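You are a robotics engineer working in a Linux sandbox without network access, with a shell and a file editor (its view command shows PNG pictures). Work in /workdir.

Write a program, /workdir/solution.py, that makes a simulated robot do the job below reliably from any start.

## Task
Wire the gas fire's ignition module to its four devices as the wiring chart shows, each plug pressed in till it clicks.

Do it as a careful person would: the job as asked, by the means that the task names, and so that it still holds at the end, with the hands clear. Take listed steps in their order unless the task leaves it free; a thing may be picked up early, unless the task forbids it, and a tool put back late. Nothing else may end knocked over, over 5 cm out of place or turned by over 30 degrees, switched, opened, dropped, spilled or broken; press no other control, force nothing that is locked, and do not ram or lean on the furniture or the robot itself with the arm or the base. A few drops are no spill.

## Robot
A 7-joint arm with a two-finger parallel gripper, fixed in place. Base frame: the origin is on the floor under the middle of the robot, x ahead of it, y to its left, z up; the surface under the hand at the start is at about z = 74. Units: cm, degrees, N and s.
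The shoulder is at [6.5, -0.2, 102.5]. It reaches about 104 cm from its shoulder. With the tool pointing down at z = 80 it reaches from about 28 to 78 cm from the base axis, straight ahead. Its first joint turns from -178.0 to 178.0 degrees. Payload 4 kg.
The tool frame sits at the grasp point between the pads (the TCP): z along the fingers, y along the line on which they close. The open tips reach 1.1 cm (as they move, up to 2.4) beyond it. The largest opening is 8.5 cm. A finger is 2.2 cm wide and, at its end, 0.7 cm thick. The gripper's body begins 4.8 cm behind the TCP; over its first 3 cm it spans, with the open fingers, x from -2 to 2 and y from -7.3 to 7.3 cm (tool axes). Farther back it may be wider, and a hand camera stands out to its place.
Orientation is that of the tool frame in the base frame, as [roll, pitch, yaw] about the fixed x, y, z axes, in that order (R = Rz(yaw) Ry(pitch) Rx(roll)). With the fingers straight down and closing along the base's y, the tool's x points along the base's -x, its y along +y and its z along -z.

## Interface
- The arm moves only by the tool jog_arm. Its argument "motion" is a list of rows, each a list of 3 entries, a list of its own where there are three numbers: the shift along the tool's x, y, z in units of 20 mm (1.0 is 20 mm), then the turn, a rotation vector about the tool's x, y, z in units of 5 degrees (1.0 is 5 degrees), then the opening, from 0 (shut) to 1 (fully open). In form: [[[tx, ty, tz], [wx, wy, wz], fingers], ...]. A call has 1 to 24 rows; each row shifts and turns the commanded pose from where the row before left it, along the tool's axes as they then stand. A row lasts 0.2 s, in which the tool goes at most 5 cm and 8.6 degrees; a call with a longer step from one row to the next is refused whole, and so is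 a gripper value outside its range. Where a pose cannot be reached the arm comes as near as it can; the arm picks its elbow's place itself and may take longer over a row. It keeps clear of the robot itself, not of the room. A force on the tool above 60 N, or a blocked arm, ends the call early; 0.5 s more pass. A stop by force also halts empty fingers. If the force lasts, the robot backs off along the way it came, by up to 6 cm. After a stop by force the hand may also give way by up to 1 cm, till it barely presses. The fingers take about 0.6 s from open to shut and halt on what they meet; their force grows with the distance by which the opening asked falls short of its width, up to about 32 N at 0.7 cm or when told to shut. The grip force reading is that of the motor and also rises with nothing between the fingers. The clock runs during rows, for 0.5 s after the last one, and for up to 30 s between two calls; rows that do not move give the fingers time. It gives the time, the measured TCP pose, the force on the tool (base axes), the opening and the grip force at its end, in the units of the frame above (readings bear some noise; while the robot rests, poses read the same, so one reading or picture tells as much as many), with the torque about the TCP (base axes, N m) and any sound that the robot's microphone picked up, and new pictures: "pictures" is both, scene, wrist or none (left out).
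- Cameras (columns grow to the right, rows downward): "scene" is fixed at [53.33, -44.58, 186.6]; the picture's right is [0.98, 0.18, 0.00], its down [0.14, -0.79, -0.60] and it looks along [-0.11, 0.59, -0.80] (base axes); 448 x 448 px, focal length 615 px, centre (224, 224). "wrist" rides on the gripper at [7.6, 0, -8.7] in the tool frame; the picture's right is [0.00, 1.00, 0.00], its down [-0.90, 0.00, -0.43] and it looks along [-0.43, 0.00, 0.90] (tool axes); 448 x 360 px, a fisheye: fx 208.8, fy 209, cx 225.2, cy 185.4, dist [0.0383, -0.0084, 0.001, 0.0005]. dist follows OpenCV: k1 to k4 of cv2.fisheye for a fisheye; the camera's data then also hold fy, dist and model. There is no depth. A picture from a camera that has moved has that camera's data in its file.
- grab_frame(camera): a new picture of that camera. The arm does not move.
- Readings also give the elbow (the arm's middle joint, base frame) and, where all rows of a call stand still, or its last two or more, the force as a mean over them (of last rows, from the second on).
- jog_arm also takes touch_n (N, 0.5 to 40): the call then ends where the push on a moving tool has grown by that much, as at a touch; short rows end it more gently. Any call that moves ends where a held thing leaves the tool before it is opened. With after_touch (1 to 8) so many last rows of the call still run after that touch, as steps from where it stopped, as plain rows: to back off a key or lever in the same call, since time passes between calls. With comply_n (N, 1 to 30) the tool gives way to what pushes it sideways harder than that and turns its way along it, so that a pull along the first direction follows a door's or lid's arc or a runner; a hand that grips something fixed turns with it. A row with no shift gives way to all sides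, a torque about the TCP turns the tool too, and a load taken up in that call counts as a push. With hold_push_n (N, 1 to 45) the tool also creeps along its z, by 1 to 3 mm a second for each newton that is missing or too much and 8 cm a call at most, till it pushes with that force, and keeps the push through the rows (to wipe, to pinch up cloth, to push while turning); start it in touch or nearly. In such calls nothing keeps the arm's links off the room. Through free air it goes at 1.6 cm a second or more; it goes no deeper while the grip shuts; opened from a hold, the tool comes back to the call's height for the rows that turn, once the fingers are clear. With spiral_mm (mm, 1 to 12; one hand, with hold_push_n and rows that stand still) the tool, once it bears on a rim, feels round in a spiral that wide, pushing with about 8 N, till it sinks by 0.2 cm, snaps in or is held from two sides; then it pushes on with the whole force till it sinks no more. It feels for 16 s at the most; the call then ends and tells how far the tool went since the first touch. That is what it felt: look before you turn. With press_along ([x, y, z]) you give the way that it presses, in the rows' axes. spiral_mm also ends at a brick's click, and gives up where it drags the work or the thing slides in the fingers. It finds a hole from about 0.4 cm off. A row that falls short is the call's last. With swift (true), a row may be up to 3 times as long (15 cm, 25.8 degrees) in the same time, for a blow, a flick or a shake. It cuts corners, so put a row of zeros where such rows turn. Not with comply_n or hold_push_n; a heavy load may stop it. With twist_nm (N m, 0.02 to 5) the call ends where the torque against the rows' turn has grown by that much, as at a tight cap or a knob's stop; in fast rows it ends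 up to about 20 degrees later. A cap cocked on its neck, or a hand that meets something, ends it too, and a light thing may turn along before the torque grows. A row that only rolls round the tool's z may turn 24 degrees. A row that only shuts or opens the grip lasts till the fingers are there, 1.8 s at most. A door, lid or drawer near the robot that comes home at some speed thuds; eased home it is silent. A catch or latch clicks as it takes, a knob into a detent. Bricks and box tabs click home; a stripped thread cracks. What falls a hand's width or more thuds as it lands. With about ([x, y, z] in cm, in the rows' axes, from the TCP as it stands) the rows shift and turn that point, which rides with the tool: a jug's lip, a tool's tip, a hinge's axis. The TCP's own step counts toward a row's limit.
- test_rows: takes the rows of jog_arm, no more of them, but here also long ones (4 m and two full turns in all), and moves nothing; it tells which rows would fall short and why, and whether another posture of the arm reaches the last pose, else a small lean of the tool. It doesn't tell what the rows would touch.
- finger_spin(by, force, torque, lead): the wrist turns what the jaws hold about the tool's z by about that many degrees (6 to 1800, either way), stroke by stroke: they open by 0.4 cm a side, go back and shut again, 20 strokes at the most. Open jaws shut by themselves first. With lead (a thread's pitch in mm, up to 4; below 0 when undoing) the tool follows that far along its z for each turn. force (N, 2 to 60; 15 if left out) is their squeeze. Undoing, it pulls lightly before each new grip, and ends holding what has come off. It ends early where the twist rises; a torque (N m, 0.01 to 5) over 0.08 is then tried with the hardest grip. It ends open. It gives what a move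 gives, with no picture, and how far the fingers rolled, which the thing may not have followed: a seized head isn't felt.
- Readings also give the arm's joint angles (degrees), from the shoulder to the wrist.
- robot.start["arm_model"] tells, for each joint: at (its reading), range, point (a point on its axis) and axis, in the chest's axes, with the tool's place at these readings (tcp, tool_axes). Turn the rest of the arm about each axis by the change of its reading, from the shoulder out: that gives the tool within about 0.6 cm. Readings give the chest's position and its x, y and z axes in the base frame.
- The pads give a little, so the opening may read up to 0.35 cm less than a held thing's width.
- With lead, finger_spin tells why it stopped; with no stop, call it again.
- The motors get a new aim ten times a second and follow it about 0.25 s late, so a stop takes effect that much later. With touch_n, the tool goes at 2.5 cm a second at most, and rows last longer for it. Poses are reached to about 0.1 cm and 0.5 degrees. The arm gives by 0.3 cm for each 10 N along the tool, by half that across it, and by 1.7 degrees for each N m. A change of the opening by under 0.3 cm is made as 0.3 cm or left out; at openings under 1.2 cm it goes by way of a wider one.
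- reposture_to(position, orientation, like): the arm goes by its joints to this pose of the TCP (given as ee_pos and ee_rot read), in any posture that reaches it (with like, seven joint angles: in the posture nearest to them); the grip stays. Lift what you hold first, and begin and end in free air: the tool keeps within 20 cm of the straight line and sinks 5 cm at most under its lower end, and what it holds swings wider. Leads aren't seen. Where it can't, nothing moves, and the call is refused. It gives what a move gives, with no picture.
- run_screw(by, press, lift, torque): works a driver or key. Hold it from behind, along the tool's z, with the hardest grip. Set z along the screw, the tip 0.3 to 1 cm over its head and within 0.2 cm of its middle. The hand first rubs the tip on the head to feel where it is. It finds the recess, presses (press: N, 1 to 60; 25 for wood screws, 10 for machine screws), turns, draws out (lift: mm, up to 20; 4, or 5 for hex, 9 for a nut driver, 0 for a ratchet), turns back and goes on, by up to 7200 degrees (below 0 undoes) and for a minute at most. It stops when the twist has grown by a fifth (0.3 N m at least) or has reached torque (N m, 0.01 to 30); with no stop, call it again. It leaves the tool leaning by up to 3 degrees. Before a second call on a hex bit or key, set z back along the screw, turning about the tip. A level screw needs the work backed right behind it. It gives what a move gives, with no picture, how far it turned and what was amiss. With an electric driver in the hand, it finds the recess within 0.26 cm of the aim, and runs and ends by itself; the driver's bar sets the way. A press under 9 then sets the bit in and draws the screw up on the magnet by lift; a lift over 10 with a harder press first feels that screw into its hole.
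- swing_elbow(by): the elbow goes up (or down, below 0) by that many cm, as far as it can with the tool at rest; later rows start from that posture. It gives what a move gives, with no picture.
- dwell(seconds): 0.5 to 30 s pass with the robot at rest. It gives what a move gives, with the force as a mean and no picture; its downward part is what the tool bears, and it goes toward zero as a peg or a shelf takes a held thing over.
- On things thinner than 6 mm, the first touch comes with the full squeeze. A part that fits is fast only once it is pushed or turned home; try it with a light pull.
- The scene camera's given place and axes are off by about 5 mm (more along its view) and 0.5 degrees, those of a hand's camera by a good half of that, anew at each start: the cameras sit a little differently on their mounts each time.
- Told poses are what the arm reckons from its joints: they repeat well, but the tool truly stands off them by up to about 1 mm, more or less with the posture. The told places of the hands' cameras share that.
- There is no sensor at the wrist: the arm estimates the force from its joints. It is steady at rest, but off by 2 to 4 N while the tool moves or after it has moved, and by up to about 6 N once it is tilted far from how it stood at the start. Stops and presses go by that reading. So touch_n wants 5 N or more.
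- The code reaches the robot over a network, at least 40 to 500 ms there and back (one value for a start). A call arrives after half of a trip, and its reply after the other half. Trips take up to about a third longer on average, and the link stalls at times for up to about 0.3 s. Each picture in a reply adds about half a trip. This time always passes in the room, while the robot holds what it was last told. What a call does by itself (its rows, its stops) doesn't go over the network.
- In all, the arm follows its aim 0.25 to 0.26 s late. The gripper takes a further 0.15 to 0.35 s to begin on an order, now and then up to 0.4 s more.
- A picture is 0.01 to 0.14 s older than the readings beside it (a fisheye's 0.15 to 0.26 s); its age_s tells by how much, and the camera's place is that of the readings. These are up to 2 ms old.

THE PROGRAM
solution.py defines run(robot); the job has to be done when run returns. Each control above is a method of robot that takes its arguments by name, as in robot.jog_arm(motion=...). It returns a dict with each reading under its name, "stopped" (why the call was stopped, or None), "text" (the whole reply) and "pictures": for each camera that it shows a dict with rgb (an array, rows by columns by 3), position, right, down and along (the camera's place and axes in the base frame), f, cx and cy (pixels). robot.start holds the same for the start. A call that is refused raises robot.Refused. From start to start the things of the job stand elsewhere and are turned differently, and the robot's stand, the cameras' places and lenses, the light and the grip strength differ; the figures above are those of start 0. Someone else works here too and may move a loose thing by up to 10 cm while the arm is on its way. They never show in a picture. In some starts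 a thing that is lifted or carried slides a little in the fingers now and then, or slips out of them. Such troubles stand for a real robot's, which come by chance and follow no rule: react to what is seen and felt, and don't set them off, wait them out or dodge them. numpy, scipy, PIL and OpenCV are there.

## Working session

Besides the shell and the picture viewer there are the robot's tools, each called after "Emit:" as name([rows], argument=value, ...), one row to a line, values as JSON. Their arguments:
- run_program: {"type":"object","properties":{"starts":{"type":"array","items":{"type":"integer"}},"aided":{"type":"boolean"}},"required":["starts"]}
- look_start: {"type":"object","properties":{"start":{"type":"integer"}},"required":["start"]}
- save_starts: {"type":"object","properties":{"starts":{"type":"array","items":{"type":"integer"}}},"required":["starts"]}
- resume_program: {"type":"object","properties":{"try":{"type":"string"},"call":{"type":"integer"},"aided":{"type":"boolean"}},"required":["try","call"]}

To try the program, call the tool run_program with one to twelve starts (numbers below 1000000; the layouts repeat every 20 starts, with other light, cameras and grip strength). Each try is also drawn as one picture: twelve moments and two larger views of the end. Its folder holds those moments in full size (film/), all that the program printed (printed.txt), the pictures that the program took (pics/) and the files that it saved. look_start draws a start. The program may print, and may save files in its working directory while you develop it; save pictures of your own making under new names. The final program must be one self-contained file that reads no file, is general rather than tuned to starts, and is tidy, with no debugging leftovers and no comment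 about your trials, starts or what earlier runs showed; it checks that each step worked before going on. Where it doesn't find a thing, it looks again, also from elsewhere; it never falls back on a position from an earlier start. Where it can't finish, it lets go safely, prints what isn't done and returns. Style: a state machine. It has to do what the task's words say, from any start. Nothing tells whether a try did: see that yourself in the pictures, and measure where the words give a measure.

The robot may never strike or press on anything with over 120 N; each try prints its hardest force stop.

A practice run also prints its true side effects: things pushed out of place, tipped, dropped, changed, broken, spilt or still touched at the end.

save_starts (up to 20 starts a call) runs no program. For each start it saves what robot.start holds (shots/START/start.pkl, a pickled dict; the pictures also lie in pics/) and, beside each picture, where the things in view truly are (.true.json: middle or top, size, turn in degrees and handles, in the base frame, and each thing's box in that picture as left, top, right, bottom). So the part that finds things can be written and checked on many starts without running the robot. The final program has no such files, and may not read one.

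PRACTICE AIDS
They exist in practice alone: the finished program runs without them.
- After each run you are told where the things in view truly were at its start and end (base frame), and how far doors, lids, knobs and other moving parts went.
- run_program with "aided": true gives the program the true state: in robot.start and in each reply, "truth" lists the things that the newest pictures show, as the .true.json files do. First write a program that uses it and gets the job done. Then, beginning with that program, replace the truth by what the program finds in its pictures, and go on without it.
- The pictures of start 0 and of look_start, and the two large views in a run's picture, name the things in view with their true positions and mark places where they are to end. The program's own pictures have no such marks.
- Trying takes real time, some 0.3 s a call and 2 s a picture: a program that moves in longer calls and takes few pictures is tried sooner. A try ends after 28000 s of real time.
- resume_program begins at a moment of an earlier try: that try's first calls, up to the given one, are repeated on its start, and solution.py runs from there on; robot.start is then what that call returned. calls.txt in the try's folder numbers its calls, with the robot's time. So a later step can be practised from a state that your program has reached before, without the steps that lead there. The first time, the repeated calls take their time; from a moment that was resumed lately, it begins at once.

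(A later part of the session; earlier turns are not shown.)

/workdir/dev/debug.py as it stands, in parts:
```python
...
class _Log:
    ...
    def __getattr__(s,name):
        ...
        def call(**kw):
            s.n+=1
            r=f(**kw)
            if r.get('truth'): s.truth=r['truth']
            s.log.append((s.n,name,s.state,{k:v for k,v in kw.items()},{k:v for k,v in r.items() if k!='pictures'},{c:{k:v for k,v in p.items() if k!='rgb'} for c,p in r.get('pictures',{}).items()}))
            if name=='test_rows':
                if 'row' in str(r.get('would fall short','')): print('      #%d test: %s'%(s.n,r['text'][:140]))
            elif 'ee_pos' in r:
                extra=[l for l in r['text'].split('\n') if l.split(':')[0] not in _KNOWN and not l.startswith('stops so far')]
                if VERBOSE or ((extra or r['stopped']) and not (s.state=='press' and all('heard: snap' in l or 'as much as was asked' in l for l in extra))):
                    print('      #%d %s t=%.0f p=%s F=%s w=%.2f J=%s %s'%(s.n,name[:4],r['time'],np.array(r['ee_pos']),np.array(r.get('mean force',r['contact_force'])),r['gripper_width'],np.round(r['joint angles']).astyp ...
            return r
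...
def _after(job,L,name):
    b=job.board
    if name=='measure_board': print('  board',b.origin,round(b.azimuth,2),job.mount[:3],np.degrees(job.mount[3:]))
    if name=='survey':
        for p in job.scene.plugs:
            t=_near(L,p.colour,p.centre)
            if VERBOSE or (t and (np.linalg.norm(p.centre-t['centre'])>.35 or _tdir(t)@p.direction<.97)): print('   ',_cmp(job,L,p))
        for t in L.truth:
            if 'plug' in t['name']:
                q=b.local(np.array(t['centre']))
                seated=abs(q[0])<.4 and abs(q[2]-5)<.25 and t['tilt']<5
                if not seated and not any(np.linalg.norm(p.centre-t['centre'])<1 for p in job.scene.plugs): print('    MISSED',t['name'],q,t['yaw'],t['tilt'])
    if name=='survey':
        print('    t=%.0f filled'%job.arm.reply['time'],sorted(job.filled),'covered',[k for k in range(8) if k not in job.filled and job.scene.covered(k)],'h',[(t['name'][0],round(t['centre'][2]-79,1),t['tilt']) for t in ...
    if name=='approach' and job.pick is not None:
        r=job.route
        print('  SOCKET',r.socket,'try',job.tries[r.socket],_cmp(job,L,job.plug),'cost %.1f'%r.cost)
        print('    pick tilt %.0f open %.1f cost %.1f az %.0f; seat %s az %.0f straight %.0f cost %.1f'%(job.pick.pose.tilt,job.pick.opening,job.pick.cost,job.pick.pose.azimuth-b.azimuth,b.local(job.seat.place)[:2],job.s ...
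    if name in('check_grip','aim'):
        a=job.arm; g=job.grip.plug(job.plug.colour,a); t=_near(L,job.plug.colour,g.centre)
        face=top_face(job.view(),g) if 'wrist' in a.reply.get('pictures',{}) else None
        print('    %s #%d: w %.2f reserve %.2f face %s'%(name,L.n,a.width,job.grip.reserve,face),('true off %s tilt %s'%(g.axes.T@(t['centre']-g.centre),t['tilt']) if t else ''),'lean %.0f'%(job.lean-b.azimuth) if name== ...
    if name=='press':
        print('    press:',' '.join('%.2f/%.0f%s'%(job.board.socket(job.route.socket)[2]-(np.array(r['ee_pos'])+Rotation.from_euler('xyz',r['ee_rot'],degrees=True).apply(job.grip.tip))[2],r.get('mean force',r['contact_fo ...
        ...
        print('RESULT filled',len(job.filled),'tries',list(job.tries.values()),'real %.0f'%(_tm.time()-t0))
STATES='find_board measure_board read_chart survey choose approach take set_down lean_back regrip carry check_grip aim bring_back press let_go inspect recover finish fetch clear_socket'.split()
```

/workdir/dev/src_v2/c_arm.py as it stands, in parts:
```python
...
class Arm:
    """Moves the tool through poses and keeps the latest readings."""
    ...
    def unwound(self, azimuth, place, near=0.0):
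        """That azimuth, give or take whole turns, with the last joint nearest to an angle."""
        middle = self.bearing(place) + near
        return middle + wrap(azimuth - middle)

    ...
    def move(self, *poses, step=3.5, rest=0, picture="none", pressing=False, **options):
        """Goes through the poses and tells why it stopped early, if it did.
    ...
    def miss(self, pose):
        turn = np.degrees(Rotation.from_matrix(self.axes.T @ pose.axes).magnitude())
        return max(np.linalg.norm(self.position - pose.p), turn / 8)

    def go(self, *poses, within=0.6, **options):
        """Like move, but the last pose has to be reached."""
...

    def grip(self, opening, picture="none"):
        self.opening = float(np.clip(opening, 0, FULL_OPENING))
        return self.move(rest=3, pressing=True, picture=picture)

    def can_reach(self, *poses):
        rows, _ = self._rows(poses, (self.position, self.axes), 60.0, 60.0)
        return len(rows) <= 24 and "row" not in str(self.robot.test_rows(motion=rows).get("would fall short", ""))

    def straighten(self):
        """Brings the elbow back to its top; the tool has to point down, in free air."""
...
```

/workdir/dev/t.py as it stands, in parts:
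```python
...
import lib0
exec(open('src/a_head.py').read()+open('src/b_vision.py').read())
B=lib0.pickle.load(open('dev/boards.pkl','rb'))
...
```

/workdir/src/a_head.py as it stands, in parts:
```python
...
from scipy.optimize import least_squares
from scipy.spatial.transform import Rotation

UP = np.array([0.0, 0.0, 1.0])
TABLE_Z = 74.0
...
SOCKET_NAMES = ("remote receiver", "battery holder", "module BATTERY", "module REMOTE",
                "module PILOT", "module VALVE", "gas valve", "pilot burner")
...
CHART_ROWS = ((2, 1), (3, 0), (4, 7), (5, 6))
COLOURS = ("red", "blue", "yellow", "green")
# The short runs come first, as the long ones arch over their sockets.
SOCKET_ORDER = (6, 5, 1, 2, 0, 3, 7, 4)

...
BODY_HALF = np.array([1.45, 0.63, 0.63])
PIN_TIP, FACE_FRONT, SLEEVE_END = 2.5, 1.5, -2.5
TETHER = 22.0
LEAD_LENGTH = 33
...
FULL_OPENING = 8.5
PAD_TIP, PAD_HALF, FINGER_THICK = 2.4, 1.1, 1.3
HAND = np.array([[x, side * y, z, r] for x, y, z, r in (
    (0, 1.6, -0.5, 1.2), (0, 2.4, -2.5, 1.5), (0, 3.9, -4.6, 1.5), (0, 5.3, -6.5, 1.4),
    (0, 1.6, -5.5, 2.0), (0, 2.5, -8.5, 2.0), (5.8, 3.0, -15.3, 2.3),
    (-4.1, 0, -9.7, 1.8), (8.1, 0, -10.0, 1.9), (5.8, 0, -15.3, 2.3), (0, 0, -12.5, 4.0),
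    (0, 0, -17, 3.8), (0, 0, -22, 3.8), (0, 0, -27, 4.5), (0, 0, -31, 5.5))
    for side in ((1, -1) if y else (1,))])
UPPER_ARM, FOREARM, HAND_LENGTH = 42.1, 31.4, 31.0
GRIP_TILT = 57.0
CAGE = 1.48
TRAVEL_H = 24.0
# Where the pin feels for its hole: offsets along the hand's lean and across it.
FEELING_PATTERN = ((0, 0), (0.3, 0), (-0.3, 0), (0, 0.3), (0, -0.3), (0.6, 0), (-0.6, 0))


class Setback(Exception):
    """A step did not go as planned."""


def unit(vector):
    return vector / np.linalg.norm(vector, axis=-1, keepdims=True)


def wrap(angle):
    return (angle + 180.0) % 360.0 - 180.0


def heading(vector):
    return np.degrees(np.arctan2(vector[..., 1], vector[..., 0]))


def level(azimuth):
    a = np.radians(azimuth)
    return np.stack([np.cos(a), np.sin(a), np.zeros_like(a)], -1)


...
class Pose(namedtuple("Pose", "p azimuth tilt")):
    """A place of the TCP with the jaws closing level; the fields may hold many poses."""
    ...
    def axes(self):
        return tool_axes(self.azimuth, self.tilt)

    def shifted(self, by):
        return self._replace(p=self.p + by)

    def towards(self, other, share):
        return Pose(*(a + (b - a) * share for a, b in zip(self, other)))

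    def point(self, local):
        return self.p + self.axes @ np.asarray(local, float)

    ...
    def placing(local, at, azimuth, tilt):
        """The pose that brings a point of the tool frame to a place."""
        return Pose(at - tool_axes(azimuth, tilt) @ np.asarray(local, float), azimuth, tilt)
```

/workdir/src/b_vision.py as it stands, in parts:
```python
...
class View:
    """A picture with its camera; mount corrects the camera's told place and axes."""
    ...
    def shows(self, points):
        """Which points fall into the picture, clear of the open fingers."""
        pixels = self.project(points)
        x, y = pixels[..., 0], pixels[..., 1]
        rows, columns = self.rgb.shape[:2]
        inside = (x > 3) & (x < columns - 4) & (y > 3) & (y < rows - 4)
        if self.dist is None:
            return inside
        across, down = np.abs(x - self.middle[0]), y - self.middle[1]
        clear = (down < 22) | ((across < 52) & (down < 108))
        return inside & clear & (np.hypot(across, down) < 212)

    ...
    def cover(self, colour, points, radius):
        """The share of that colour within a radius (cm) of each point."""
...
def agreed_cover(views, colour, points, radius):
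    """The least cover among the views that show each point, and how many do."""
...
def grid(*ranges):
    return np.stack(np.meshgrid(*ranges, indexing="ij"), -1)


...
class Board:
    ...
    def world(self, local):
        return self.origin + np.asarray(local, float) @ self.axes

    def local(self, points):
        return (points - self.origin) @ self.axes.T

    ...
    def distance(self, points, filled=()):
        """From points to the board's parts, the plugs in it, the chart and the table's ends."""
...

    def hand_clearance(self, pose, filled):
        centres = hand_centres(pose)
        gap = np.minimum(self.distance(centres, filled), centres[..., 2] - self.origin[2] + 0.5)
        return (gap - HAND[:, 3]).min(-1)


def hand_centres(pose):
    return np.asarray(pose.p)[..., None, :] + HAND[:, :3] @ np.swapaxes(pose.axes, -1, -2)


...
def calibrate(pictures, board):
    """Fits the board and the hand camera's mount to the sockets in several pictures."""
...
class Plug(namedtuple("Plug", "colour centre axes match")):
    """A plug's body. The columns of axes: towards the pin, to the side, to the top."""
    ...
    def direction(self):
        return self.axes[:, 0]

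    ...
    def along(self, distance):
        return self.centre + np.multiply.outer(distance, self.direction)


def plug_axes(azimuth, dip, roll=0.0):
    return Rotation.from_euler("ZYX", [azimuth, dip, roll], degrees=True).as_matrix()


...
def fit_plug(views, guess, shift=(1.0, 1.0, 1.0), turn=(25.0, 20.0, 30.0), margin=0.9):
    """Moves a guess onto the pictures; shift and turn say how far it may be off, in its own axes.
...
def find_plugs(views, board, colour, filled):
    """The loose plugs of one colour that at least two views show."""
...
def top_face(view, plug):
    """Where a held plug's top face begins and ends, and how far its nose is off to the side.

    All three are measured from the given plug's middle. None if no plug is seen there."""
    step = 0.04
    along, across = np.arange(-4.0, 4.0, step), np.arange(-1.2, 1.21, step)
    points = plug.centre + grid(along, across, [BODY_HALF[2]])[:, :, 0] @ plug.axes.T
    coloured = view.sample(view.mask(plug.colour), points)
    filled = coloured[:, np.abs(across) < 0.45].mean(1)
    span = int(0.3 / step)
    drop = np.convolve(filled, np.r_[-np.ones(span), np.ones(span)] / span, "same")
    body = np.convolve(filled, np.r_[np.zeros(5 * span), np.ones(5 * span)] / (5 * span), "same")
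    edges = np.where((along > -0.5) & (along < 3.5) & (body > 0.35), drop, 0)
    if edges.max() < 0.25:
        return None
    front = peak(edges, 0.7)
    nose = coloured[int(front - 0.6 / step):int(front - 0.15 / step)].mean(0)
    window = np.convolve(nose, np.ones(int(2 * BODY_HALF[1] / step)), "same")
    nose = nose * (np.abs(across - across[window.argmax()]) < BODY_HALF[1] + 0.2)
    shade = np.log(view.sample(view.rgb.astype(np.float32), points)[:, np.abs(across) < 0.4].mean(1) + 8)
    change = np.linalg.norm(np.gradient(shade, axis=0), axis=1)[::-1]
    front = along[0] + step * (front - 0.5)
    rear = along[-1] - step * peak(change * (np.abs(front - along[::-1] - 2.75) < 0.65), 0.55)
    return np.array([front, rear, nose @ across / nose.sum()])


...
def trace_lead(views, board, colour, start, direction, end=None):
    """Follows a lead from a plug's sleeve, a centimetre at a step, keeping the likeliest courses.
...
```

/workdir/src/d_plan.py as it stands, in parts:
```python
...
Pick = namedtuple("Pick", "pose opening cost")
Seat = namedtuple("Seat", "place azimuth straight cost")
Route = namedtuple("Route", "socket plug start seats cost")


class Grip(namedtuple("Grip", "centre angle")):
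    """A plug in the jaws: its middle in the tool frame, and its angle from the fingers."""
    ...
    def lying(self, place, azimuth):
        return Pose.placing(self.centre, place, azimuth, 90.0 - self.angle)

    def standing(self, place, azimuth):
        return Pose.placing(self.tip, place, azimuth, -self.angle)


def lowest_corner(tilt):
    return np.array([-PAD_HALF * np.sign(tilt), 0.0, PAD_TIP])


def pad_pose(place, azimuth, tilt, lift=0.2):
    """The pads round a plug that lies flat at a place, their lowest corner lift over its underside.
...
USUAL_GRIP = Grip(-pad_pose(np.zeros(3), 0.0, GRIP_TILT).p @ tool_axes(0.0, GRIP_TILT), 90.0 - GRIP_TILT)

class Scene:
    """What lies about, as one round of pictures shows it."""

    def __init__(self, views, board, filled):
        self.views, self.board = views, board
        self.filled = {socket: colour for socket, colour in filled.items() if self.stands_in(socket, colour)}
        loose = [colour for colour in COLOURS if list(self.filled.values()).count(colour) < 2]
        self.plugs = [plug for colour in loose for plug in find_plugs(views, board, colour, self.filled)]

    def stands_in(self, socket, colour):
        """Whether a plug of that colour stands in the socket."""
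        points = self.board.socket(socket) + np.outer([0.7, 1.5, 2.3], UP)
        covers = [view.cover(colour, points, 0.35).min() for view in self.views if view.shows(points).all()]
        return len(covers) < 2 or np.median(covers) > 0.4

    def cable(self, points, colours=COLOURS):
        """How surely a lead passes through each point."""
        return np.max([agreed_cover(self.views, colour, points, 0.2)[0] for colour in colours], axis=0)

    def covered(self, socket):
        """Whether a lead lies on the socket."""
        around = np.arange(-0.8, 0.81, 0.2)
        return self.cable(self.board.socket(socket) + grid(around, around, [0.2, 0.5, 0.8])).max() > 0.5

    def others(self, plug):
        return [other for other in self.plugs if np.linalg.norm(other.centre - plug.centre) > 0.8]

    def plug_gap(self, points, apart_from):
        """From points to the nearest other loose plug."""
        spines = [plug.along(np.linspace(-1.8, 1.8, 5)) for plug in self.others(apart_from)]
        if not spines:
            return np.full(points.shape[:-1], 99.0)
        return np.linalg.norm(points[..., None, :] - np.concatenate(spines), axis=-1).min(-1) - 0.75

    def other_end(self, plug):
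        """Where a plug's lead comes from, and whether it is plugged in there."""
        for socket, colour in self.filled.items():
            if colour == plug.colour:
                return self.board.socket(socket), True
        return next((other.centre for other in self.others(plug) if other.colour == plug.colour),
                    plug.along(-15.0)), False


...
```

```bash
cd /workdir && python3 - <<'E'
p='src/a_head.py'; s=open(p).read()
s=s.replace("from scipy.spatial.transform import Rotation\n","from scipy.spatial import cKDTree\nfrom scipy.spatial.transform import Rotation\n")
s=s.replace("SOCKET_ORDER = (6, 5, 1, 2, 0, 3, 7, 4)","SOCKET_ORDER = (6, 5, 1, 2, 0, 3, 7, 4)")
s=s.replace('''UPPER_ARM, FOREARM''','''# With the fingertips and a held plug:
LOADED_HAND = np.vstack([HAND, [(0, 1.0, 1.4, 1.1), (0, -1.0, 1.4, 1.1), (0.9, 0, 2.2, 0.9), (2.0, 0, 3.8, 0.5)]])
UPPER_ARM, FOREARM''')
s=s.replace("TRAVEL_H = 24.0\n",'''TRAVEL_H = 24.0
# Places of the hand for pictures, as (u, v, h, turn, tilt).
MEASURING_VIEWS = ((2, 10, 15, -75, 10), (2, -2, 15, -80, -10), (0, -14, 14, 0, 0), (3, 12, 14, 0, -15),
                   (2, 2, 15, 80, -10), (2, -12, 15, 75, 10))
SURVEY_VIEWS = ((-1, 11, TRAVEL_H, 0, 0), (-1, -11, TRAVEL_H, 0, 0), (14, -21, TRAVEL_H, 0, 0),
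                (12, 0, TRAVEL_H, 0, 0), (14, 21, TRAVEL_H, 0, 0))
FURTHER_VIEWS = ((12, 38, TRAVEL_H, 0, 0), (-3, 24, TRAVEL_H, 0, -15), (-3, 0, TRAVEL_H, 0, -15),
                 (-3, -24, TRAVEL_H, 0, -15), (12, -38, TRAVEL_H, 0, 0))
SNAG_N = 12.0
''')
open(p,'w').write(s)

p='src/b_vision.py'; s=open(p).read()
s=s.replace("clear = (down < 22) | ((across < 52) & (down < 108))","clear = (down < 28) | ((across < 60) & (down < 116)) | ((across > 118) & (down < 70))")
s=s.replace('''def hand_centres(pose):
    return np.asarray(pose.p)[..., None, :] + HAND[:, :3] @ np.swapaxes(pose.axes, -1, -2)''','''def hand_centres(pose, balls=HAND):
    return np.asarray(pose.p)[..., None, :] + balls[:, :3] @ np.swapaxes(pose.axes, -1, -2)''')
s=s.replace('''    def hand_clearance(self, pose, filled):
        centres = hand_centres(pose)
        gap = np.minimum(self.distance(centres, filled), centres[..., 2] - self.origin[2] + 0.5)
        return (gap - HAND[:, 3]).min(-1)
''','''    def hand_clearance(self, pose, filled, balls=HAND):
        centres = hand_centres(pose, balls)
        gap = np.minimum(self.distance(centres, filled), centres[..., 2] - self.origin[2] + 0.5)
        return (gap - balls[:, 3]).min(-1)
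''')
s=s.replace('''    along, across = np.arange(-4.0, 4.0, step), np.arange(-1.2, 1.21, step)''','''    along, across = np.arange(-4.0, 6.0, step), np.arange(-1.2, 1.21, step)''')
s=s.replace("(along > -0.5) & (along < 3.5) & (body > 0.35)","(along > -0.5) & (along < 5.5) & (body > 0.35)")
open(p,'w').write(s)

p='src/d_plan.py'; s=open(p).read()
a=s.index("class Scene:")
s=s[:a].replace('''Route = namedtuple("Route", "socket plug start seats cost")
''','''Route = namedtuple("Route", "socket plug start seats cost")
Fetch = namedtuple("Fetch", "socket pick way cost")
''')+'''class Scene:
    """What lies about, as one round of pictures shows it."""

    def __init__(self, views, board, filled):
        self.views, self.board = views, board
        self.filled = {socket: colour for socket, colour in filled.items() if self.stands_in(socket, colour)}
        loose = [colour for colour in COLOURS if list(self.filled.values()).count(colour) < 2]
        self.plugs = [plug for colour in loose for plug in find_plugs(views, board, colour, self.filled)]
        self.wired = {colour: self.trace(colour) for colour in COLOURS if colour in self.filled.values()}
        self._loops = {}
        for colour in COLOURS:
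            points = np.vstack([[board.origin + 99 * UP], *(v for k, v in self.wired.items() if k != colour)])
            self._loops[colour] = cKDTree(points[points[:, 2] > board.origin[2] + 1.2])

    def stands_in(self, socket, colour):
        """Whether a plug of that colour stands in the socket."""
        points = self.board.socket(socket) + np.outer([0.7, 1.5, 2.3], UP)
        covers = [view.cover(colour, points, 0.35).mean() for view in self.views if view.shows(points).all()]
        return len(covers) < 2 or sorted(covers)[-2] > 0.25

    def trace(self, colour):
        """The course of a lead, from a plugged-in end if it has one; None if no end is seen."""
        ends = [(self.board.socket(k) + 4.0 * UP, UP) for k in self.filled if self.filled[k] == colour]
        ends += [(plug.along(SLEEVE_END), -plug.direction) for plug in self.plugs if plug.colour == colour]
        if len(ends) < 2:
            return trace_lead(self.views, self.board, colour, *ends[0])[0] if ends else None
        forth, forth_score = trace_lead(self.views, self.board, colour, *ends[0], ends[1][0])
        back, back_score = trace_lead(self.views, self.board, colour, *ends[1], ends[0][0])
        return forth if forth_score > back_score else back[::-1]

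    def cable(self, points, colours=COLOURS):
        """How surely a lead passes through each point."""
        return np.max([agreed_cover(self.views, colour, points, 0.2)[0] for colour in colours], axis=0)

    def loop_gaps(self, pose, colour):
        """From each ball of the hand to the plugged-in leads of the other colours."""
        gaps = self._loops[colour].query(hand_centres(pose, LOADED_HAND), distance_upper_bound=10.0)[0]
        return np.minimum(gaps, 10.0) - LOADED_HAND[:, 3]

    def sweep(self, arm, way, colour, count=12):
        """The least room and slack along a way, and how far the hand would drag another lead."""
        room = slack = np.inf
        caught = dragged = 0.0
        before = hand_centres(way[0], LOADED_HAND)
        for pose in (a.towards(b, (k + 1) / count) for a, b in zip(way, way[1:]) for k in range(count)):
            centres = hand_centres(pose, LOADED_HAND)
            room = np.minimum(room, self.board.hand_clearance(pose, self.filled, LOADED_HAND))
            slack = np.minimum(slack, arm.slack(pose))
            caught = np.maximum(caught, np.clip((0.5 - self.loop_gaps(pose, colour)) / 1.5, 0, 1) ** 2)
            dragged = dragged + caught * np.linalg.norm(centres - before, axis=-1)
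            before = centres
        return room, slack, dragged.max(-1)

    def others(self, plug):
        return [other for other in self.plugs if np.linalg.norm(other.centre - plug.centre) > 0.8]

    def plug_gap(self, points, apart_from):
        """From points to the nearest other loose plug."""
        spines = [plug.along(np.linspace(-1.8, 1.8, 5)) for plug in self.others(apart_from)]
        if not spines:
            return np.full(points.shape[:-1], 99.0)
        return np.linalg.norm(points[..., None, :] - np.concatenate(spines), axis=-1).min(-1) - 0.75

    def other_end(self, plug):
        """Where a plug's lead comes from, and whether it is plugged in there."""
        for socket, colour in self.filled.items():
            if colour == plug.colour:
                return self.board.socket(socket), True
        return next((other.centre for other in self.others(plug) if other.colour == plug.colour),
                    plug.along(-15.0)), False


def shunned(places, earlier, radius):
    """A cost for places near those at which earlier attempts failed."""
    return sum(2.5 * np.exp(-(np.linalg.norm(places - place, axis=-1) / radius) ** 2) for place in earlier)


def plan_picks(scene, arm, plug):
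    """Ways to take a plug from above, the best first."""
    board, picks = scene.board, []
    table = board.origin[2]
    azimuth = arm.unwound(heading(plug.direction), plug.centre)
    spin = Rotation.from_rotvec(np.radians(plug.dip) * level(azimuth + 90.0))
    for tilt in (0.0, -12.0, 12.0, -25.0, 25.0, -40.0):
        if not -26 < tilt + plug.dip < GRIP_TILT + 3:
            continue
        for opening, slide, lift in grid([3.0, 2.3], [0.0, -0.5, -1.0], [0.22, 0.55]).reshape(-1, 3):
            flat = pad_pose(np.zeros(3), azimuth, tilt + plug.dip, lift)
            pose = Pose(plug.along(slide) + spin.apply(flat.p), azimuth, tilt)
            pose = pose.shifted(max(table + 0.2 - pose.point(lowest_corner(tilt))[2], 0) * UP)
            across = np.linspace(0.85, opening / 2 + 0.75, 5)
            tips = pose.p + grid(np.linspace(-PAD_HALF, PAD_HALF, 5), np.r_[across, -across],
                                 [PAD_TIP]).reshape(-1, 3) @ pose.axes.T
            room = min(board.hand_clearance(pose, scene.filled), board.distance(tips, scene.filled).min() + 0.5)
            slack = min(arm.slack(pose), arm.slack(pose.shifted(4 * UP)))
            if room < 0.5 or slack < 2:
                continue
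            under = tips * [1, 1, 0] + (table + 0.2) * UP
            cables = np.mean((scene.cable(under) > 0.5) & (tips[:, 2] < table + 0.5))
            loops = np.maximum(-scene.loop_gaps(pose.shifted(np.outer([0, 3, 6], UP)), plug.colour).min(1), 0).mean()
            cost = (abs(tilt) / 25 + abs(slide) + 3 * (lift - 0.22) + (3.0 - opening) + 15 * cables + loops
                    + 12 * max(0.2 - scene.plug_gap(tips, plug).min(), 0) + 3 * max(1.5 - room, 0)
                    + 0.3 * max(15 - slack, 0))
            picks.append(Pick(pose, opening, cost))
    return sorted(picks, key=lambda pick: pick.cost)


def plan_leans(scene, arm, socket, colour, grip, straight):
    """Azimuths in which the hand could press a plug into a socket, and what each costs.

    straight is the azimuth, whole turns counted, at which the lead would leave without a bend."""
    place = scene.board.socket(socket)
    azimuth = arm.bearing(place) + np.arange(-165.0, 166.0, 7.5)
    pose = grip.standing(place - UP, azimuth)
    slack = np.minimum(arm.slack(pose), arm.slack(pose.shifted(8 * UP)))
    room = scene.board.hand_clearance(pose, scene.filled)
    crowd = np.maximum(1.0 - scene.loop_gaps(pose, colour), 0).sum(1)
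    cost = 0.25 * np.maximum(15 - slack, 0) + 2 * np.maximum(1.5 - room, 0) + 0.3 * crowd
    cost[(slack < 3) | (room < 0.3)] = np.inf
    bend = np.abs(azimuth - np.asarray(straight)[..., None])
    return azimuth, cost + bend / 150 + (np.maximum(bend - 70, 0) / 45) ** 2


def plan_seats(scene, arm, plug, start, socket, earlier):
    """Clear spots of the table, and headings, at which the hand can lean back; the best first.

    start is the pose in which the plug is taken. The plug must not be turned so that its lead winds."""
    board = scene.board
    source, tethered = scene.other_end(plug)
    options = grid(np.arange(10.0, 28.1, 1.5), np.arange(-36.0, 36.1, 2.0), np.arange(0.0, 360.0, 15.0)).reshape(-1, 3)
    place = board.world(np.c_[options[:, :2], np.full(len(options), BODY_HALF[2])])
    azimuth = arm.unwound(board.azimuth + options[:, 2], place)
    leaning = pad_pose(place, azimuth, GRIP_TILT)
    slack = np.min([arm.slack(leaning), arm.slack(leaning.shifted(6 * UP)),
                    arm.slack(pad_pose(place, azimuth, 0.0))], axis=0)
    moved, onward = (np.linalg.norm(place - other, axis=1) for other in (plug.centre, board.socket(socket)))
    keep = (slack > 6) & (np.abs(azimuth - arm.bearing(place)) < 155) & ((moved < 12) | (onward < 27))
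    if tethered:
        keep &= np.linalg.norm(place - 5.0 * level(azimuth) - source, axis=1) < TETHER - 2
    place, azimuth, slack, moved, onward = (values[keep] for values in (place, azimuth, slack, moved, onward))
    poses = [pad_pose(place, azimuth, tilt) for tilt in (0.0, 30.0, GRIP_TILT)]
    room = np.min([board.hand_clearance(pose, scene.filled) for pose in poses], axis=0)
    loops = np.min([scene.loop_gaps(pose, plug.colour).min(1) for pose in poses], axis=0)
    foot = grid(np.arange(-3.6, 3.7, 0.6), np.arange(-1.8, 1.9, 0.6)).reshape(-1, 2)
    foot = (place[:, None] + foot[:, :1] * level(azimuth)[:, None]
            + foot[:, 1:] * level(azimuth + 90.0)[:, None] - 0.45 * UP)
    own = (scene.cable(foot, [plug.colour]) > 0.35) & (np.linalg.norm(foot - plug.along(-1.5), axis=-1) > 6.0)
    clutter = (scene.cable(foot, [c for c in COLOURS if c != plug.colour]) > 0.35).sum(1) + 0.5 * own.sum(1)
    bend = wrap(start.azimuth - heading(plug.centre - source))
    swing = wrap(heading(place - source) - heading(plug.centre - source))
    straight = start.azimuth - bend + swing
    at_socket = straight + wrap(heading(board.socket(socket) - source) - heading(place - source))
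    leans, lean_cost = plan_leans(scene, arm, socket, plug.colour, USUAL_GRIP, at_socket)
    cost = (2.0 * np.minimum(clutter, 5) + 4 * np.maximum(1.5 - scene.plug_gap(foot, plug).min(1), 0)
            + 0.04 * moved + 0.08 * np.maximum(onward - 19, 0) + shunned(place, earlier, 4.0)
            + ((azimuth - straight - 0.7 * bend) / 50) ** 2 + (swing / 110) ** 2
            + 0.3 * np.maximum(9 - np.linalg.norm(place - source, axis=1), 0)
            + 0.15 * np.maximum(20 - slack, 0) + np.maximum(2.0 - room, 0) + 1.5 * np.maximum(2.0 - loops, 0)
            + 0.2 * np.maximum(14 - board.local(place)[:, 0], 0)
            + (lean_cost + np.abs(leans - azimuth[:, None]) / 200).min(1))
    cost[room < 0.8] = np.inf
    return [Seat(place[k], azimuth[k], at_socket[k], cost[k]) for k in np.argsort(cost)[:200] if np.isfinite(cost[k])]


def plan_routes(scene, arm, socket, colour, earlier):
    """Ways from the table to a socket, for each plug of its colour and each winding of the wrist."""
    for plug in scene.plugs:
        picks = plan_picks(scene, arm, plug) if plug.colour == colour else []
        for turns in (-360.0, 0.0, 360.0) if picks else ():
            start = picks[0].pose._replace(azimuth=picks[0].pose.azimuth + turns)
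            wound = abs(start.azimuth - arm.bearing(start.p))
            seats = plan_seats(scene, arm, plug, start, socket, earlier) if wound < 190 else []
            if seats:
                far = np.linalg.norm(plug.centre - scene.board.socket(socket))
                cost = picks[0].cost + seats[0].cost + max(wound - 165, 0) / 8 + 0.03 * far
                yield Route(socket, plug, start, seats, cost)


def plan_crossing(scene, arm, start, end, colour, least=3.0):
    """The two poses between which the hand crosses from start to end, over parts and leads."""
    heights = np.maximum(end.p[2] + np.array([0.0, 3.0, 6.5, 10.0, 14.0]) + least, start.p[2] + 1.0)
    way = [pose.shifted(np.outer(heights - pose.p[2], UP)) for pose in (start, end)]
    room, slack, dragged = scene.sweep(arm, way, colour, 24)
    cost = 0.08 * heights + 0.3 * dragged + 3 * np.maximum(1.5 - room, 0) + 0.3 * np.maximum(5 - slack, 0)
    return [pose._replace(p=pose.p[cost.argmin()]) for pose in way]


def plan_carries(scene, arm, route, grip, straight, earlier):
    """Ways on which the hand stands a plug up and brings it over its socket, the best first."""
    board, colour, now = scene.board, route.plug.colour, arm.pose
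    place = board.socket(route.socket)
    leans, lean_cost = plan_leans(scene, arm, route.socket, colour, grip, straight)
    lean_cost += np.abs(leans - now.azimuth) / 200
    entries = np.array([out * level(board.azimuth + side) + height * UP
                        for out, sides in ((0, (0,)), (7, (-70, -35, 0, 35, 70)), (13, (-35, 0, 35)))
                        for side in sides for height in (2.5, 5.5, 9.0, 12.5)])
    index, entry, lift = grid(np.argsort(lean_cost)[:10], np.arange(len(entries)), [4, 9, 14]).reshape(-1, 3).T
    lean, entry = leans[index], place + entries[entry]
    raised = (0.8 * now.point(grip.tip) + 0.2 * entry) * [1, 1, 0] + np.outer(board.origin[2] + lift, UP)
    way = [Pose.placing(grip.tip, raised, 0.8 * now.azimuth + 0.2 * lean, np.full(len(lean), 30.0)),
           *(grip.standing(tip, lean)._replace(tilt=np.full(len(lean), -grip.angle)) for tip in (entry, place + 1.5 * UP))]
    lifted = now.shifted(3 * UP)
    room, slack, dragged = scene.sweep(arm, [lifted, *way], colour)
    length = sum(np.linalg.norm(b.p - a.p, axis=-1) for a, b in zip([lifted, *way], way))
    cost = (lean_cost[index] + 0.3 * dragged + 0.03 * length + 1.5 * np.maximum(1.5 - room, 0)
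            + 0.3 * np.maximum(8 - slack, 0) + shunned(way[1].point([0, 0, -8.0]), earlier, 4.0))
    source, tethered = scene.other_end(route.plug)
    for pose in (way[0], way[0].towards(way[1], 0.5), way[1]) if tethered else ():
        sleeve = pose.point(grip.centre + SLEEVE_END * grip.axes[:, 0])
        cost += np.maximum(lead_needed(source, sleeve, -pose.axes @ grip.axes[:, 0]) - LEAD_LENGTH + 5, 0) ** 2 / 2
    cost[(room < 0.3) | (slack < 2)] = np.inf
    return [[lifted, *(Pose(*(field[k] for field in pose)) for pose in way)]
            for k in np.argsort(cost)[:120] if np.isfinite(cost[k])]


def lead_needed(socket, place, leaving):
    """The length of lead from the plug in a socket to a place which it leaves in some direction."""
    chord = place - socket - 4.0 * UP
    bends = np.arccos(np.clip([unit(chord)[..., 2], -(unit(chord) * leaving).sum(-1)], -1, 1))
    return np.linalg.norm(chord, axis=-1) + 2.5 * (bends - np.sin(bends)).sum(0)


def plan_fetches(scene, arm, socket, colour, earlier):
    """Ways to take a lead by its cable and lay its loose plug out on the clear table."""
    board = scene.board
    tethered = colour in scene.wired
    course = scene.wired[colour] if tethered else scene.trace(colour)
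    if course is None:
        return
    for back in range(2, 18) if tethered else range(2, LEAD_LENGTH - 1, 2):
        here, onward = course[-1 - back], unit(course[-back] - course[-2 - back])
        if scene.cable(here[None], [colour])[0] < 0.05:
            continue
        for sense in (1, -1):
            hold = Plug(colour, here, plug_axes(heading(sense * onward), np.degrees(np.arcsin(-sense * onward[2]))), 1.0)
            for pick in plan_picks(scene, arm, hold)[:1]:
                lift = min(back + 9.0, 19.0) if tethered else 12.0
                span = np.sqrt(max((LEAD_LENGTH - back - 4) ** 2 - (lift - 7.5) ** 2, 100))
                sides = np.arange(-40.0, 41.0, 10.0)
                root = course[0] if tethered else board.world([0, np.clip(board.local(here)[1], -15, 15), 0])
                place = root * [1, 1, 0] + min(span, 17.0) * level(board.azimuth + sides) + (board.origin[2] + 3.5) * UP
                azimuth = arm.unwound(board.azimuth + sides + 90.0 * (1 - sense), place, 0.0)
                down = Pose(place, azimuth, np.zeros(len(sides)))
                spot = (place * [1, 1, 0] + (board.origin[2] + 0.2) * UP)[:, None] + (
                    np.arange(0.0, 8.0, 0.5)[:, None] * level(board.azimuth + sides)[:, None])
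                cost = (np.abs(sides) / 40 + np.abs(azimuth - pick.pose.azimuth) / 90
                        + (scene.cable(spot, [c for c in COLOURS if c != colour]) > 0.35).sum(1)
                        + 3 * np.maximum(1.5 - board.hand_clearance(down, scene.filled, LOADED_HAND), 0)
                        + np.maximum(1.0 - scene.loop_gaps(down, colour).min(1), 0)
                        + 0.3 * np.maximum(15 - arm.slack(down), 0))
                down = Pose(*(field[cost.argmin()] for field in down))
                way = [*plan_crossing(scene, arm, pick.pose, down, colour, lift - 1.5), down]
                yield Fetch(socket, pick, way, pick.cost + cost.min() + 0.4 * back * tethered
                            + shunned(pick.pose.p, earlier, 2.0))
'''
open(p,'w').write(s)
E
cat > src/e_job.py <<'E'


# ---------------------------------------------------------------- the job

class Job:
    """A state machine: each state is a method that returns the next one."""
    MAX_TRIES = 8

    def __init__(self, robot):
        self.robot, self.arm = robot, Arm(robot)
        self.board, self.mount, self.scene = None, np.zeros(6), None
        self.wanted = {socket: colour for colour, row in zip(COLOURS, CHART_ROWS) for socket in row}
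        self.filled = {}
        self.tries = dict.fromkeys(SOCKET_ORDER, 0)
        self.tried = {socket: [] for socket in SOCKET_ORDER}
        self.lookouts = [45.0, 0.0, -35.0, 70.0, 20.0, -15.0]
        self.route = self.plug = self.pick = self.seat = self.grip = self.face = self.lean = self.drift = None
        self.way_back, self.regrips, self.look_further = [], 0, False

    def run(self):
        state = self.find_board
        while state is not None:
            try:
                state = state()
            except (Setback, self.robot.Refused) as trouble:
                print(f"{state.__name__}: {trouble}")
                if self.scene is None:
                    state = self.search_board
                else:
                    state = self.finish if state in (self.recover, self.survey) else self.recover

    # -- helpers

    def view(self):
        return View(self.arm.reply["pictures"]["wrist"], self.mount)

    def over(self, u, v, h, turn=0.0, tilt=0.0):
        """A pose over the table, drawn towards the robot as far as the arm needs it."""
        place = self.board.world([u, v, h])
        while True:
            pose = Pose(place, self.arm.unwound(self.board.azimuth + turn, place), tilt)
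            if self.arm.slack(pose) > 10 or np.linalg.norm((place - self.arm.shoulder)[:2]) < 45:
                return pose if self.arm.slack(pose) > 5 else pose._replace(tilt=0.0)
            place = place - level(self.arm.bearing(place))

    def rise(self):
        """Straight up out of the leads, then to the travelling height with the fingers pointing down."""
        arm = self.arm
        for turn in (0.0, 25.0, -50.0, 75.0):
            now = arm.pose
            u, v, h = self.board.local(now.p)
            if h > TRAVEL_H - 1:
                return
            top = self.over(min(u, 22.0), v, TRAVEL_H)._replace(azimuth=now.azimuth)
            clear = now.shifted(np.clip(TRAVEL_H - 6 - h, 0, 18 if u < 18 else 6) * UP)
            if turn:
                arm.move(now.shifted(-1.5 * UP * (h > 8)), now._replace(azimuth=now.azimuth + turn))
                clear = clear._replace(azimuth=now.azimuth + turn)
            if not (self.filled and arm.move(clear, touch_n=SNAG_N)):
                arm.move(clear, top)
        if self.board.local(arm.position)[2] < TRAVEL_H - 3:
            raise Setback("the hand is caught")

    def descend_to(self, pose, picture="none"):
        """From the travelling height straight down to a pose."""
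        u, v, _ = self.board.local(pose.p)
        self.arm.go(self.over(min(u, 24.0), v, TRAVEL_H)._replace(azimuth=pose.azimuth),
                    pose.shifted((4.0 if u > 18 else 10.0) * UP), pose, picture=picture)

    def holding(self):
        return self.arm.opening == 0 and 0.9 < self.arm.width < 2.1

    def loosen(self, opening):
        """Opens the jaws for a new grip on the plug, but not time and again."""
        self.regrips += 1
        if self.regrips > 5:
            raise Setback("the plug will not sit well in the jaws")
        self.arm.grip(opening)

    def depth(self):
        """How far the held plug's pin reaches below the face of its socket."""
        return self.board.socket(self.route.socket)[2] - self.arm.pose.point(self.grip.tip)[2]

    # -- states: getting to know the place

    def find_board(self):
        self.board = find_board(View(self.robot.start["pictures"]["scene"]))
        return self.measure_board if self.board else self.search_board

    def search_board(self):
        arm = self.arm
        if not self.lookouts:
            print("The board with the sockets was not found.")
            return self.finish
        bearing = self.lookouts.pop(0)
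        place = arm.shoulder * [1, 1, 0] + 38.0 * level(bearing) + (TABLE_Z + 32.0) * UP
        arm.move(arm.pose.shifted(max(place[2] - arm.position[2], 0) * UP), Pose(place, bearing, 0.0), picture="both")
        pictures = arm.reply["pictures"]
        self.board = find_board(View(pictures["wrist"])) or find_board(View(pictures["scene"]))
        return self.measure_board if self.board else self.search_board

    def measure_board(self):
        arm = self.arm
        arm.move(self.over(6, 0, TRAVEL_H + 2), picture="wrist")
        self.board = find_board(self.view()) or self.board
        arm.straighten()
        pictures = []
        for place in MEASURING_VIEWS:
            arm.move(self.over(*place), picture="wrist")
            pictures.append(arm.reply["pictures"]["wrist"])
        result = calibrate(pictures, self.board)
        if result is None:
            raise Setback("the sockets are not where they seemed to be")
        self.board, self.mount = result
        return self.survey

    def survey(self):
        arm = self.arm
        self.rise()
        arm.opening = FULL_OPENING
        side = 1 if self.board.local(arm.position)[1] > 0 else -1
        views = []
        for u, v, *rest in SURVEY_VIEWS + FURTHER_VIEWS * self.look_further:
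            arm.move(self.over(u, v * side, *rest), step=4.5, picture="wrist")
            views.append(self.view())
        arm.straighten()
        self.scene = Scene(views, self.board, self.filled)
        self.filled = self.scene.filled
        return self.choose

    def choose(self):
        scene, arm = self.scene, self.arm
        waiting = [k for k in SOCKET_ORDER if k not in self.filled and self.tries[k] < self.MAX_TRIES]
        if not waiting:
            return self.finish
        socket = min(waiting, key=lambda k: self.tries[k] // 4)
        colour, tried = self.wanted[socket], self.tried[socket]
        plans = list(plan_routes(scene, arm, socket, colour, tried))
        easy = any(plan.cost < 12 for plan in plans)
        if not easy and not self.look_further:
            self.look_further = True
            return self.survey
        self.tries[socket] += 1
        if not easy or self.tries[socket] % 4 == 0:
            fetches = [fetch._replace(cost=fetch.cost + 10 * (not easy))
                       for fetch in plan_fetches(scene, arm, socket, colour, tried)]
            plans = fetches or plans if easy else fetches + plans
        if not plans:
            self.tries[socket] += 3
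            raise Setback(f"no {colour} plug within reach")
        self.route = min(plans, key=lambda plan: plan.cost)
        self.way_back, self.regrips, self.look_further = [], 0, False
        return self.fetch if isinstance(self.route, Fetch) else self.approach

    # -- states: from the table into the jaws

    def fetch(self):
        arm, (socket, pick, way, _) = self.arm, self.route
        self.tried[socket].append(pick.pose.p)
        arm.opening = pick.opening
        self.descend_to(pick.pose.shifted(2.5 * UP))
        arm.move(pick.pose.shifted(-0.6 * UP), step=0.5, touch_n=6)
        arm.grip(0)
        if arm.width < 0.1:
            raise Setback("the jaws missed the lead")
        arm.go(*way, step=2.5, touch_n=SNAG_N)
        arm.grip(3.0)
        return self.survey

    def approach(self):
        arm, (socket, plug, start, seats, _) = self.arm, self.route
        arm.opening = 3.6
        self.descend_to(start.shifted(4.5 * UP), picture="wrist")
        plug, _ = fit_plug([self.view()] + [view for view in self.scene.views if view.shows(plug.centre)],
                           plug, shift=(0.4, 0.4, 0.3), turn=(20.0, 8.0, 8.0))
        if plug.match < 0.5:
            raise Setback("the plug is no longer there")
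        self.plug = settled(plug, self.board)
        picks = plan_picks(self.scene, arm, self.plug)
        if not picks:
            raise Setback("no way to take the plug")
        pose = picks[0].pose
        pose = pose._replace(azimuth=start.azimuth + wrap(pose.azimuth - start.azimuth))
        self.pick = picks[0]._replace(pose=pose)
        for self.seat in seats[:40:4]:
            place, azimuth = self.seat.place, self.seat.azimuth
            self.tried[socket].append(place)
            if arm.can_reach(pose, pose.shifted(4 * UP), pad_pose(place + 3 * UP, azimuth, 0.0),
                             *(pad_pose(place, azimuth, tilt) for tilt in (0.0, 30.0, GRIP_TILT)),
                             pad_pose(place + 6 * UP, azimuth, GRIP_TILT)):
                return self.take
        raise Setback("the arm cannot follow the plan")

    def take(self):
        arm, pose = self.arm, self.pick.pose
        arm.opening = self.pick.opening
        arm.go(pose.shifted(2.0 * UP), rest=2, within=0.12)
        if arm.move(pose, step=0.5, touch_n=7) and arm.position[2] > pose.p[2] + 0.45:
            raise Setback("the fingers landed on something")
        arm.grip(0)
        if not self.holding():
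            raise Setback("the jaws missed the plug")
        self.grip = Grip(arm.axes.T @ (self.plug.centre - arm.position) * [1, 0, 1],
                         90.0 - arm.pose.tilt - self.plug.dip)
        return self.set_down

    def set_down(self):
        arm, seat = self.arm, self.seat
        down = self.grip.lying(seat.place, seat.azimuth)
        down = down.shifted(max(self.board.origin[2] + 0.2 - down.point(lowest_corner(down.tilt))[2], 0) * UP)
        source, tethered = self.scene.other_end(self.route.plug)
        # A lead that is dragged along is drawn a little too far, so that it lies slack.
        beyond = (seat.place - source) * [1, 1, 0]
        beyond = 2.0 * unit(beyond) * (not tethered and np.linalg.norm(beyond) > TETHER - 5)
        way = plan_crossing(self.scene, arm, arm.pose, down.shifted(beyond), self.plug.colour)
        arm.go(*way, down.shifted(2.0 * UP + beyond), down.shifted(1.5 * UP), step=2.5, within=0.3,
               **({"touch_n": SNAG_N} if self.filled else {}))
        if not self.holding():
            raise Setback("the plug slipped out")
        if arm.move(down, step=0.5, touch_n=7) and arm.position[2] > down.p[2] + 1.1:
            raise Setback("the plug landed on something")
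        return self.lean_back

    def lean_back(self):
        arm, seat = self.arm, self.seat
        self.loosen(CAGE if arm.width < 1.5 else arm.width + 0.3)
        for _ in range(3):
            tilts = np.linspace(arm.pose.tilt, GRIP_TILT, int(abs(GRIP_TILT - arm.pose.tilt) / 7) + 2)
            if not arm.move(*(pad_pose(seat.place, seat.azimuth, tilt) for tilt in tilts)):
                break
        arm.settle(pad_pose(seat.place, seat.azimuth, GRIP_TILT), 0.15)
        arm.grip(0, picture="wrist")
        self.drift = None
        return self.check_grip

    def check_grip(self):
        arm, seat = self.arm, self.seat
        flat = Plug(self.plug.colour, seat.place, plug_axes(seat.azimuth, 0.0), 0.0)
        face = top_face(self.view(), flat)
        if face is None:
            raise Setback("the plug is not in the jaws")
        ahead = face[0] - FACE_FRONT
        self.grip = Grip(arm.axes.T @ (flat.along(ahead) - arm.position) * [1, 0, 1], 90.0 - arm.pose.tilt)
        self.face = face - [ahead, ahead, 0.0]
        if 0.25 < self.grip.reserve < 1.35 and abs(face[2]) < 0.15 and 1.1 < arm.width < 1.5:
            return self.carry
        self.drift = 0.4 * (ahead > 0) if self.drift is None else np.clip(ahead, -0.8, 1.0)
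        self.seat = seat._replace(place=flat.along(ahead))
        return self.regrip

    def regrip(self):
        arm, seat = self.arm, self.seat
        self.loosen(3.2)
        arm.go(pad_pose(seat.place + self.drift * level(seat.azimuth), seat.azimuth, GRIP_TILT), step=0.8, within=0.15)
        arm.grip(0, picture="wrist")
        return self.check_grip

    # -- states: from the jaws into the socket

    def carry(self):
        arm, socket = self.arm, self.route.socket
        for way in plan_carries(self.scene, arm, self.route, self.grip, self.seat.straight, self.tried[socket])[::10]:
            if arm.can_reach(*way, way[-1].shifted(-3.3 * UP)):
                break
        else:
            raise Setback("the arm cannot bring the plug to its socket")
        self.tried[socket].append(way[2].point([0, 0, -8.0]))
        self.lean, self.way_back = way[-1].azimuth, way[:1]
        for pose in way[1:]:
            arm.go(*self.way_back[:len(self.way_back) == 1], pose, step=2.5, touch_n=SNAG_N)
            self.way_back.insert(0, pose)
            if not self.holding():
                raise Setback("the plug slipped out")
        return self.aim

    def aim(self):
        arm = self.arm
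        arm.go(self.way_back[0], step=1.0, within=0.1, picture="wrist")
        face = top_face(self.view(), self.grip.plug(self.plug.colour, arm)) if self.holding() else None
        if face is None:
            raise Setback("the plug is not in the jaws")
        front, rear, side = face - self.face
        slide = front if abs(front - rear) < 0.25 else min(front, rear, key=abs)
        self.grip = self.grip._replace(centre=self.grip.centre + self.grip.axes @ [slide, 1.4 * side, 0.0])
        if not 0.1 < self.grip.reserve < 1.6 or abs(side) > 0.25:
            print("aim: the plug has slid in the jaws")
            return self.bring_back
        return self.press

    def press(self):
        arm = self.arm
        arm.heard = ""
        for ahead, aside in FEELING_PATTERN:
            place = self.board.socket(self.route.socket) + ahead * level(self.lean) + aside * level(self.lean + 90.0)
            hover = self.grip.standing(place + 0.8 * UP, self.lean)
            arm.go(hover._replace(p=np.array([*arm.position[:2], hover.p[2]])), hover, step=0.6, rest=2, within=0.1)
            idle = arm.force[2]
            arm.move(hover.shifted(-1.5 * UP), step=0.3, touch_n=7)
            most = 0.0
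            for _ in range(10):
                arm.move(hover._replace(p=arm.aim[0] - 0.3 * UP), pressing=True, rest=2)
                force = arm.force[2] - idle
                if "snap" in arm.heard and force > min(max(most + 6, 20), 45):
                    break
                if "snap" not in arm.heard:
                    most = force
                    if force > 48 or (force > 12 and self.depth() < 0.25):
                        break
            if "snap" in arm.heard:
                self.filled[self.route.socket] = self.plug.colour
                return self.let_go
            if self.depth() > 0.25:
                print("press: no click")
                return self.bring_back
        print("press: the pin finds no hole")
        return self.bring_back

    def let_go(self):
        arm, self.way_back = self.arm, []
        arm.move(arm.pose, pressing=True)
        arm.grip(2.2)
        now = arm.pose
        back = [now.shifted(-length * now.axes[:, 2]) for length in (5.0, 8.0, 11.0)]
        back = [pose for pose in back if pose is back[0] or arm.slack(pose) > 6]
        arm.move(*back, step=0.8, touch_n=8)
        return self.survey

    # -- states: when something has gone wrong, and the end

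    def bring_back(self):
        arm, way, self.way_back = self.arm, self.way_back, []
        arm.go(arm.pose.shifted(1.0 * UP), *way, step=2.5, touch_n=2 * SNAG_N)
        return self.set_down

    def recover(self):
        arm = self.arm
        if arm.opening == 0 and arm.width > 0.1:
            if self.way_back:
                self.regrips += 5
                return self.bring_back
            now = arm.pose
            above = now.point(lowest_corner(now.tilt))[2] - self.board.origin[2]
            arm.move(now.shifted(-max(above - 0.5, 0) * UP), step=1.0, touch_n=6)
        self.way_back = []
        if arm.opening < 2.2:
            arm.grip(2.6)
        return self.survey

    def finish(self):
        if self.arm.opening < 2.2:
            self.arm.grip(2.6)
        missing = [socket for socket in SOCKET_ORDER if socket not in self.filled]
        for socket in missing:
            print(f"Not done: the {self.wanted[socket]} plug is not in the {SOCKET_NAMES[socket]} socket.")
        if not missing:
            print("All eight plugs have clicked home.")
        return None


def settled(plug, board):
    """A plug that is measured as nearly flat on the table lies flat on it."""
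    if abs(plug.dip) > 6 or board.local(plug.centre)[2] > BODY_HALF[2] + 0.2:
        return plug
    centre = np.array([*plug.centre[:2], board.origin[2] + BODY_HALF[2]])
    return plug._replace(centre=centre, axes=plug_axes(heading(plug.direction), 0.0))


def run(robot):
    Job(robot).run()
E
python3 - <<'E'
p='/workdir/src/c_arm.py'; s=open(p).read()
s=s.replace('''    def grip(self, opening''','''    def settle(self, pose, within):
        if self.miss(pose) > within:
            self.go(pose, within=within)

    def grip(self, opening''')
open(p,'w').write(s.rstrip()+"\n")
p='/workdir/dev/debug.py'; s=open(p).read()
s=s.replace("""'covered',[k for k in range(8) if k not in job.filled and job.scene.covered(k)],""","""'loops',{c[0]:'%.0f/%.0f..%.0f'%(b.local(w)[:,2].max(),b.local(w)[:,0].min(),b.local(w)[:,0].max()) for c,w in job.scene.wired.items()},""")
s=s.replace("""    if name=='approach' and job.pick is not None:""","""    if name=='fetch': print('  FETCH',job.route.socket,b.local(job.route.pick.pose.p),'tilt',job.route.pick.pose.tilt,'to',[b.local(p.p) for p in job.route.way],'cost %.1f'%job.route.cost,'w',job.arm.width)
    if name=='carry' and job.way_back:
        w=job.way_back[::-1]; print('    carry',[(b.local(p.point(job.grip.tip)).round().tolist(),round(p.azimuth-b.azimuth)) for p in w[1:]],'room/slack/drag',np.array(job.scene.sweep(job.arm,w,job.plug.colour)) if len(w)>1 else '','maxF',max(round(np.linalg.norm(r['contact_force'])) for n,_,st,_,r,_ in L.log if n>L.first and 'ee_pos' in r))
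    if name=='approach' and job.pick is not None:""")
s=s.replace("""            elif 'ee_pos' in r:""","""            elif 'ee_pos' in r:
                if r['stopped'] and s.state not in('press','take') and (np.linalg.norm(r['contact_force'])>7 or kw.get('touch_n',99)>7):
                    s._r.grab_frame(camera='scene'); s._r.grab_frame(camera='wrist'); s.n+=2""")
s=s.replace("STATES='find_board ","STATES='find_board search_board ")
open(p,'w').write(s)
E
echo 'def PRE(job): Job.MAX_TRIES=5' > dev/pre.py; ./build.sh 0 dev/pre.py; python3 -m pyflakes solution.py 2>&1 | head
```

```text
python3.13: No module named pyflakes
```

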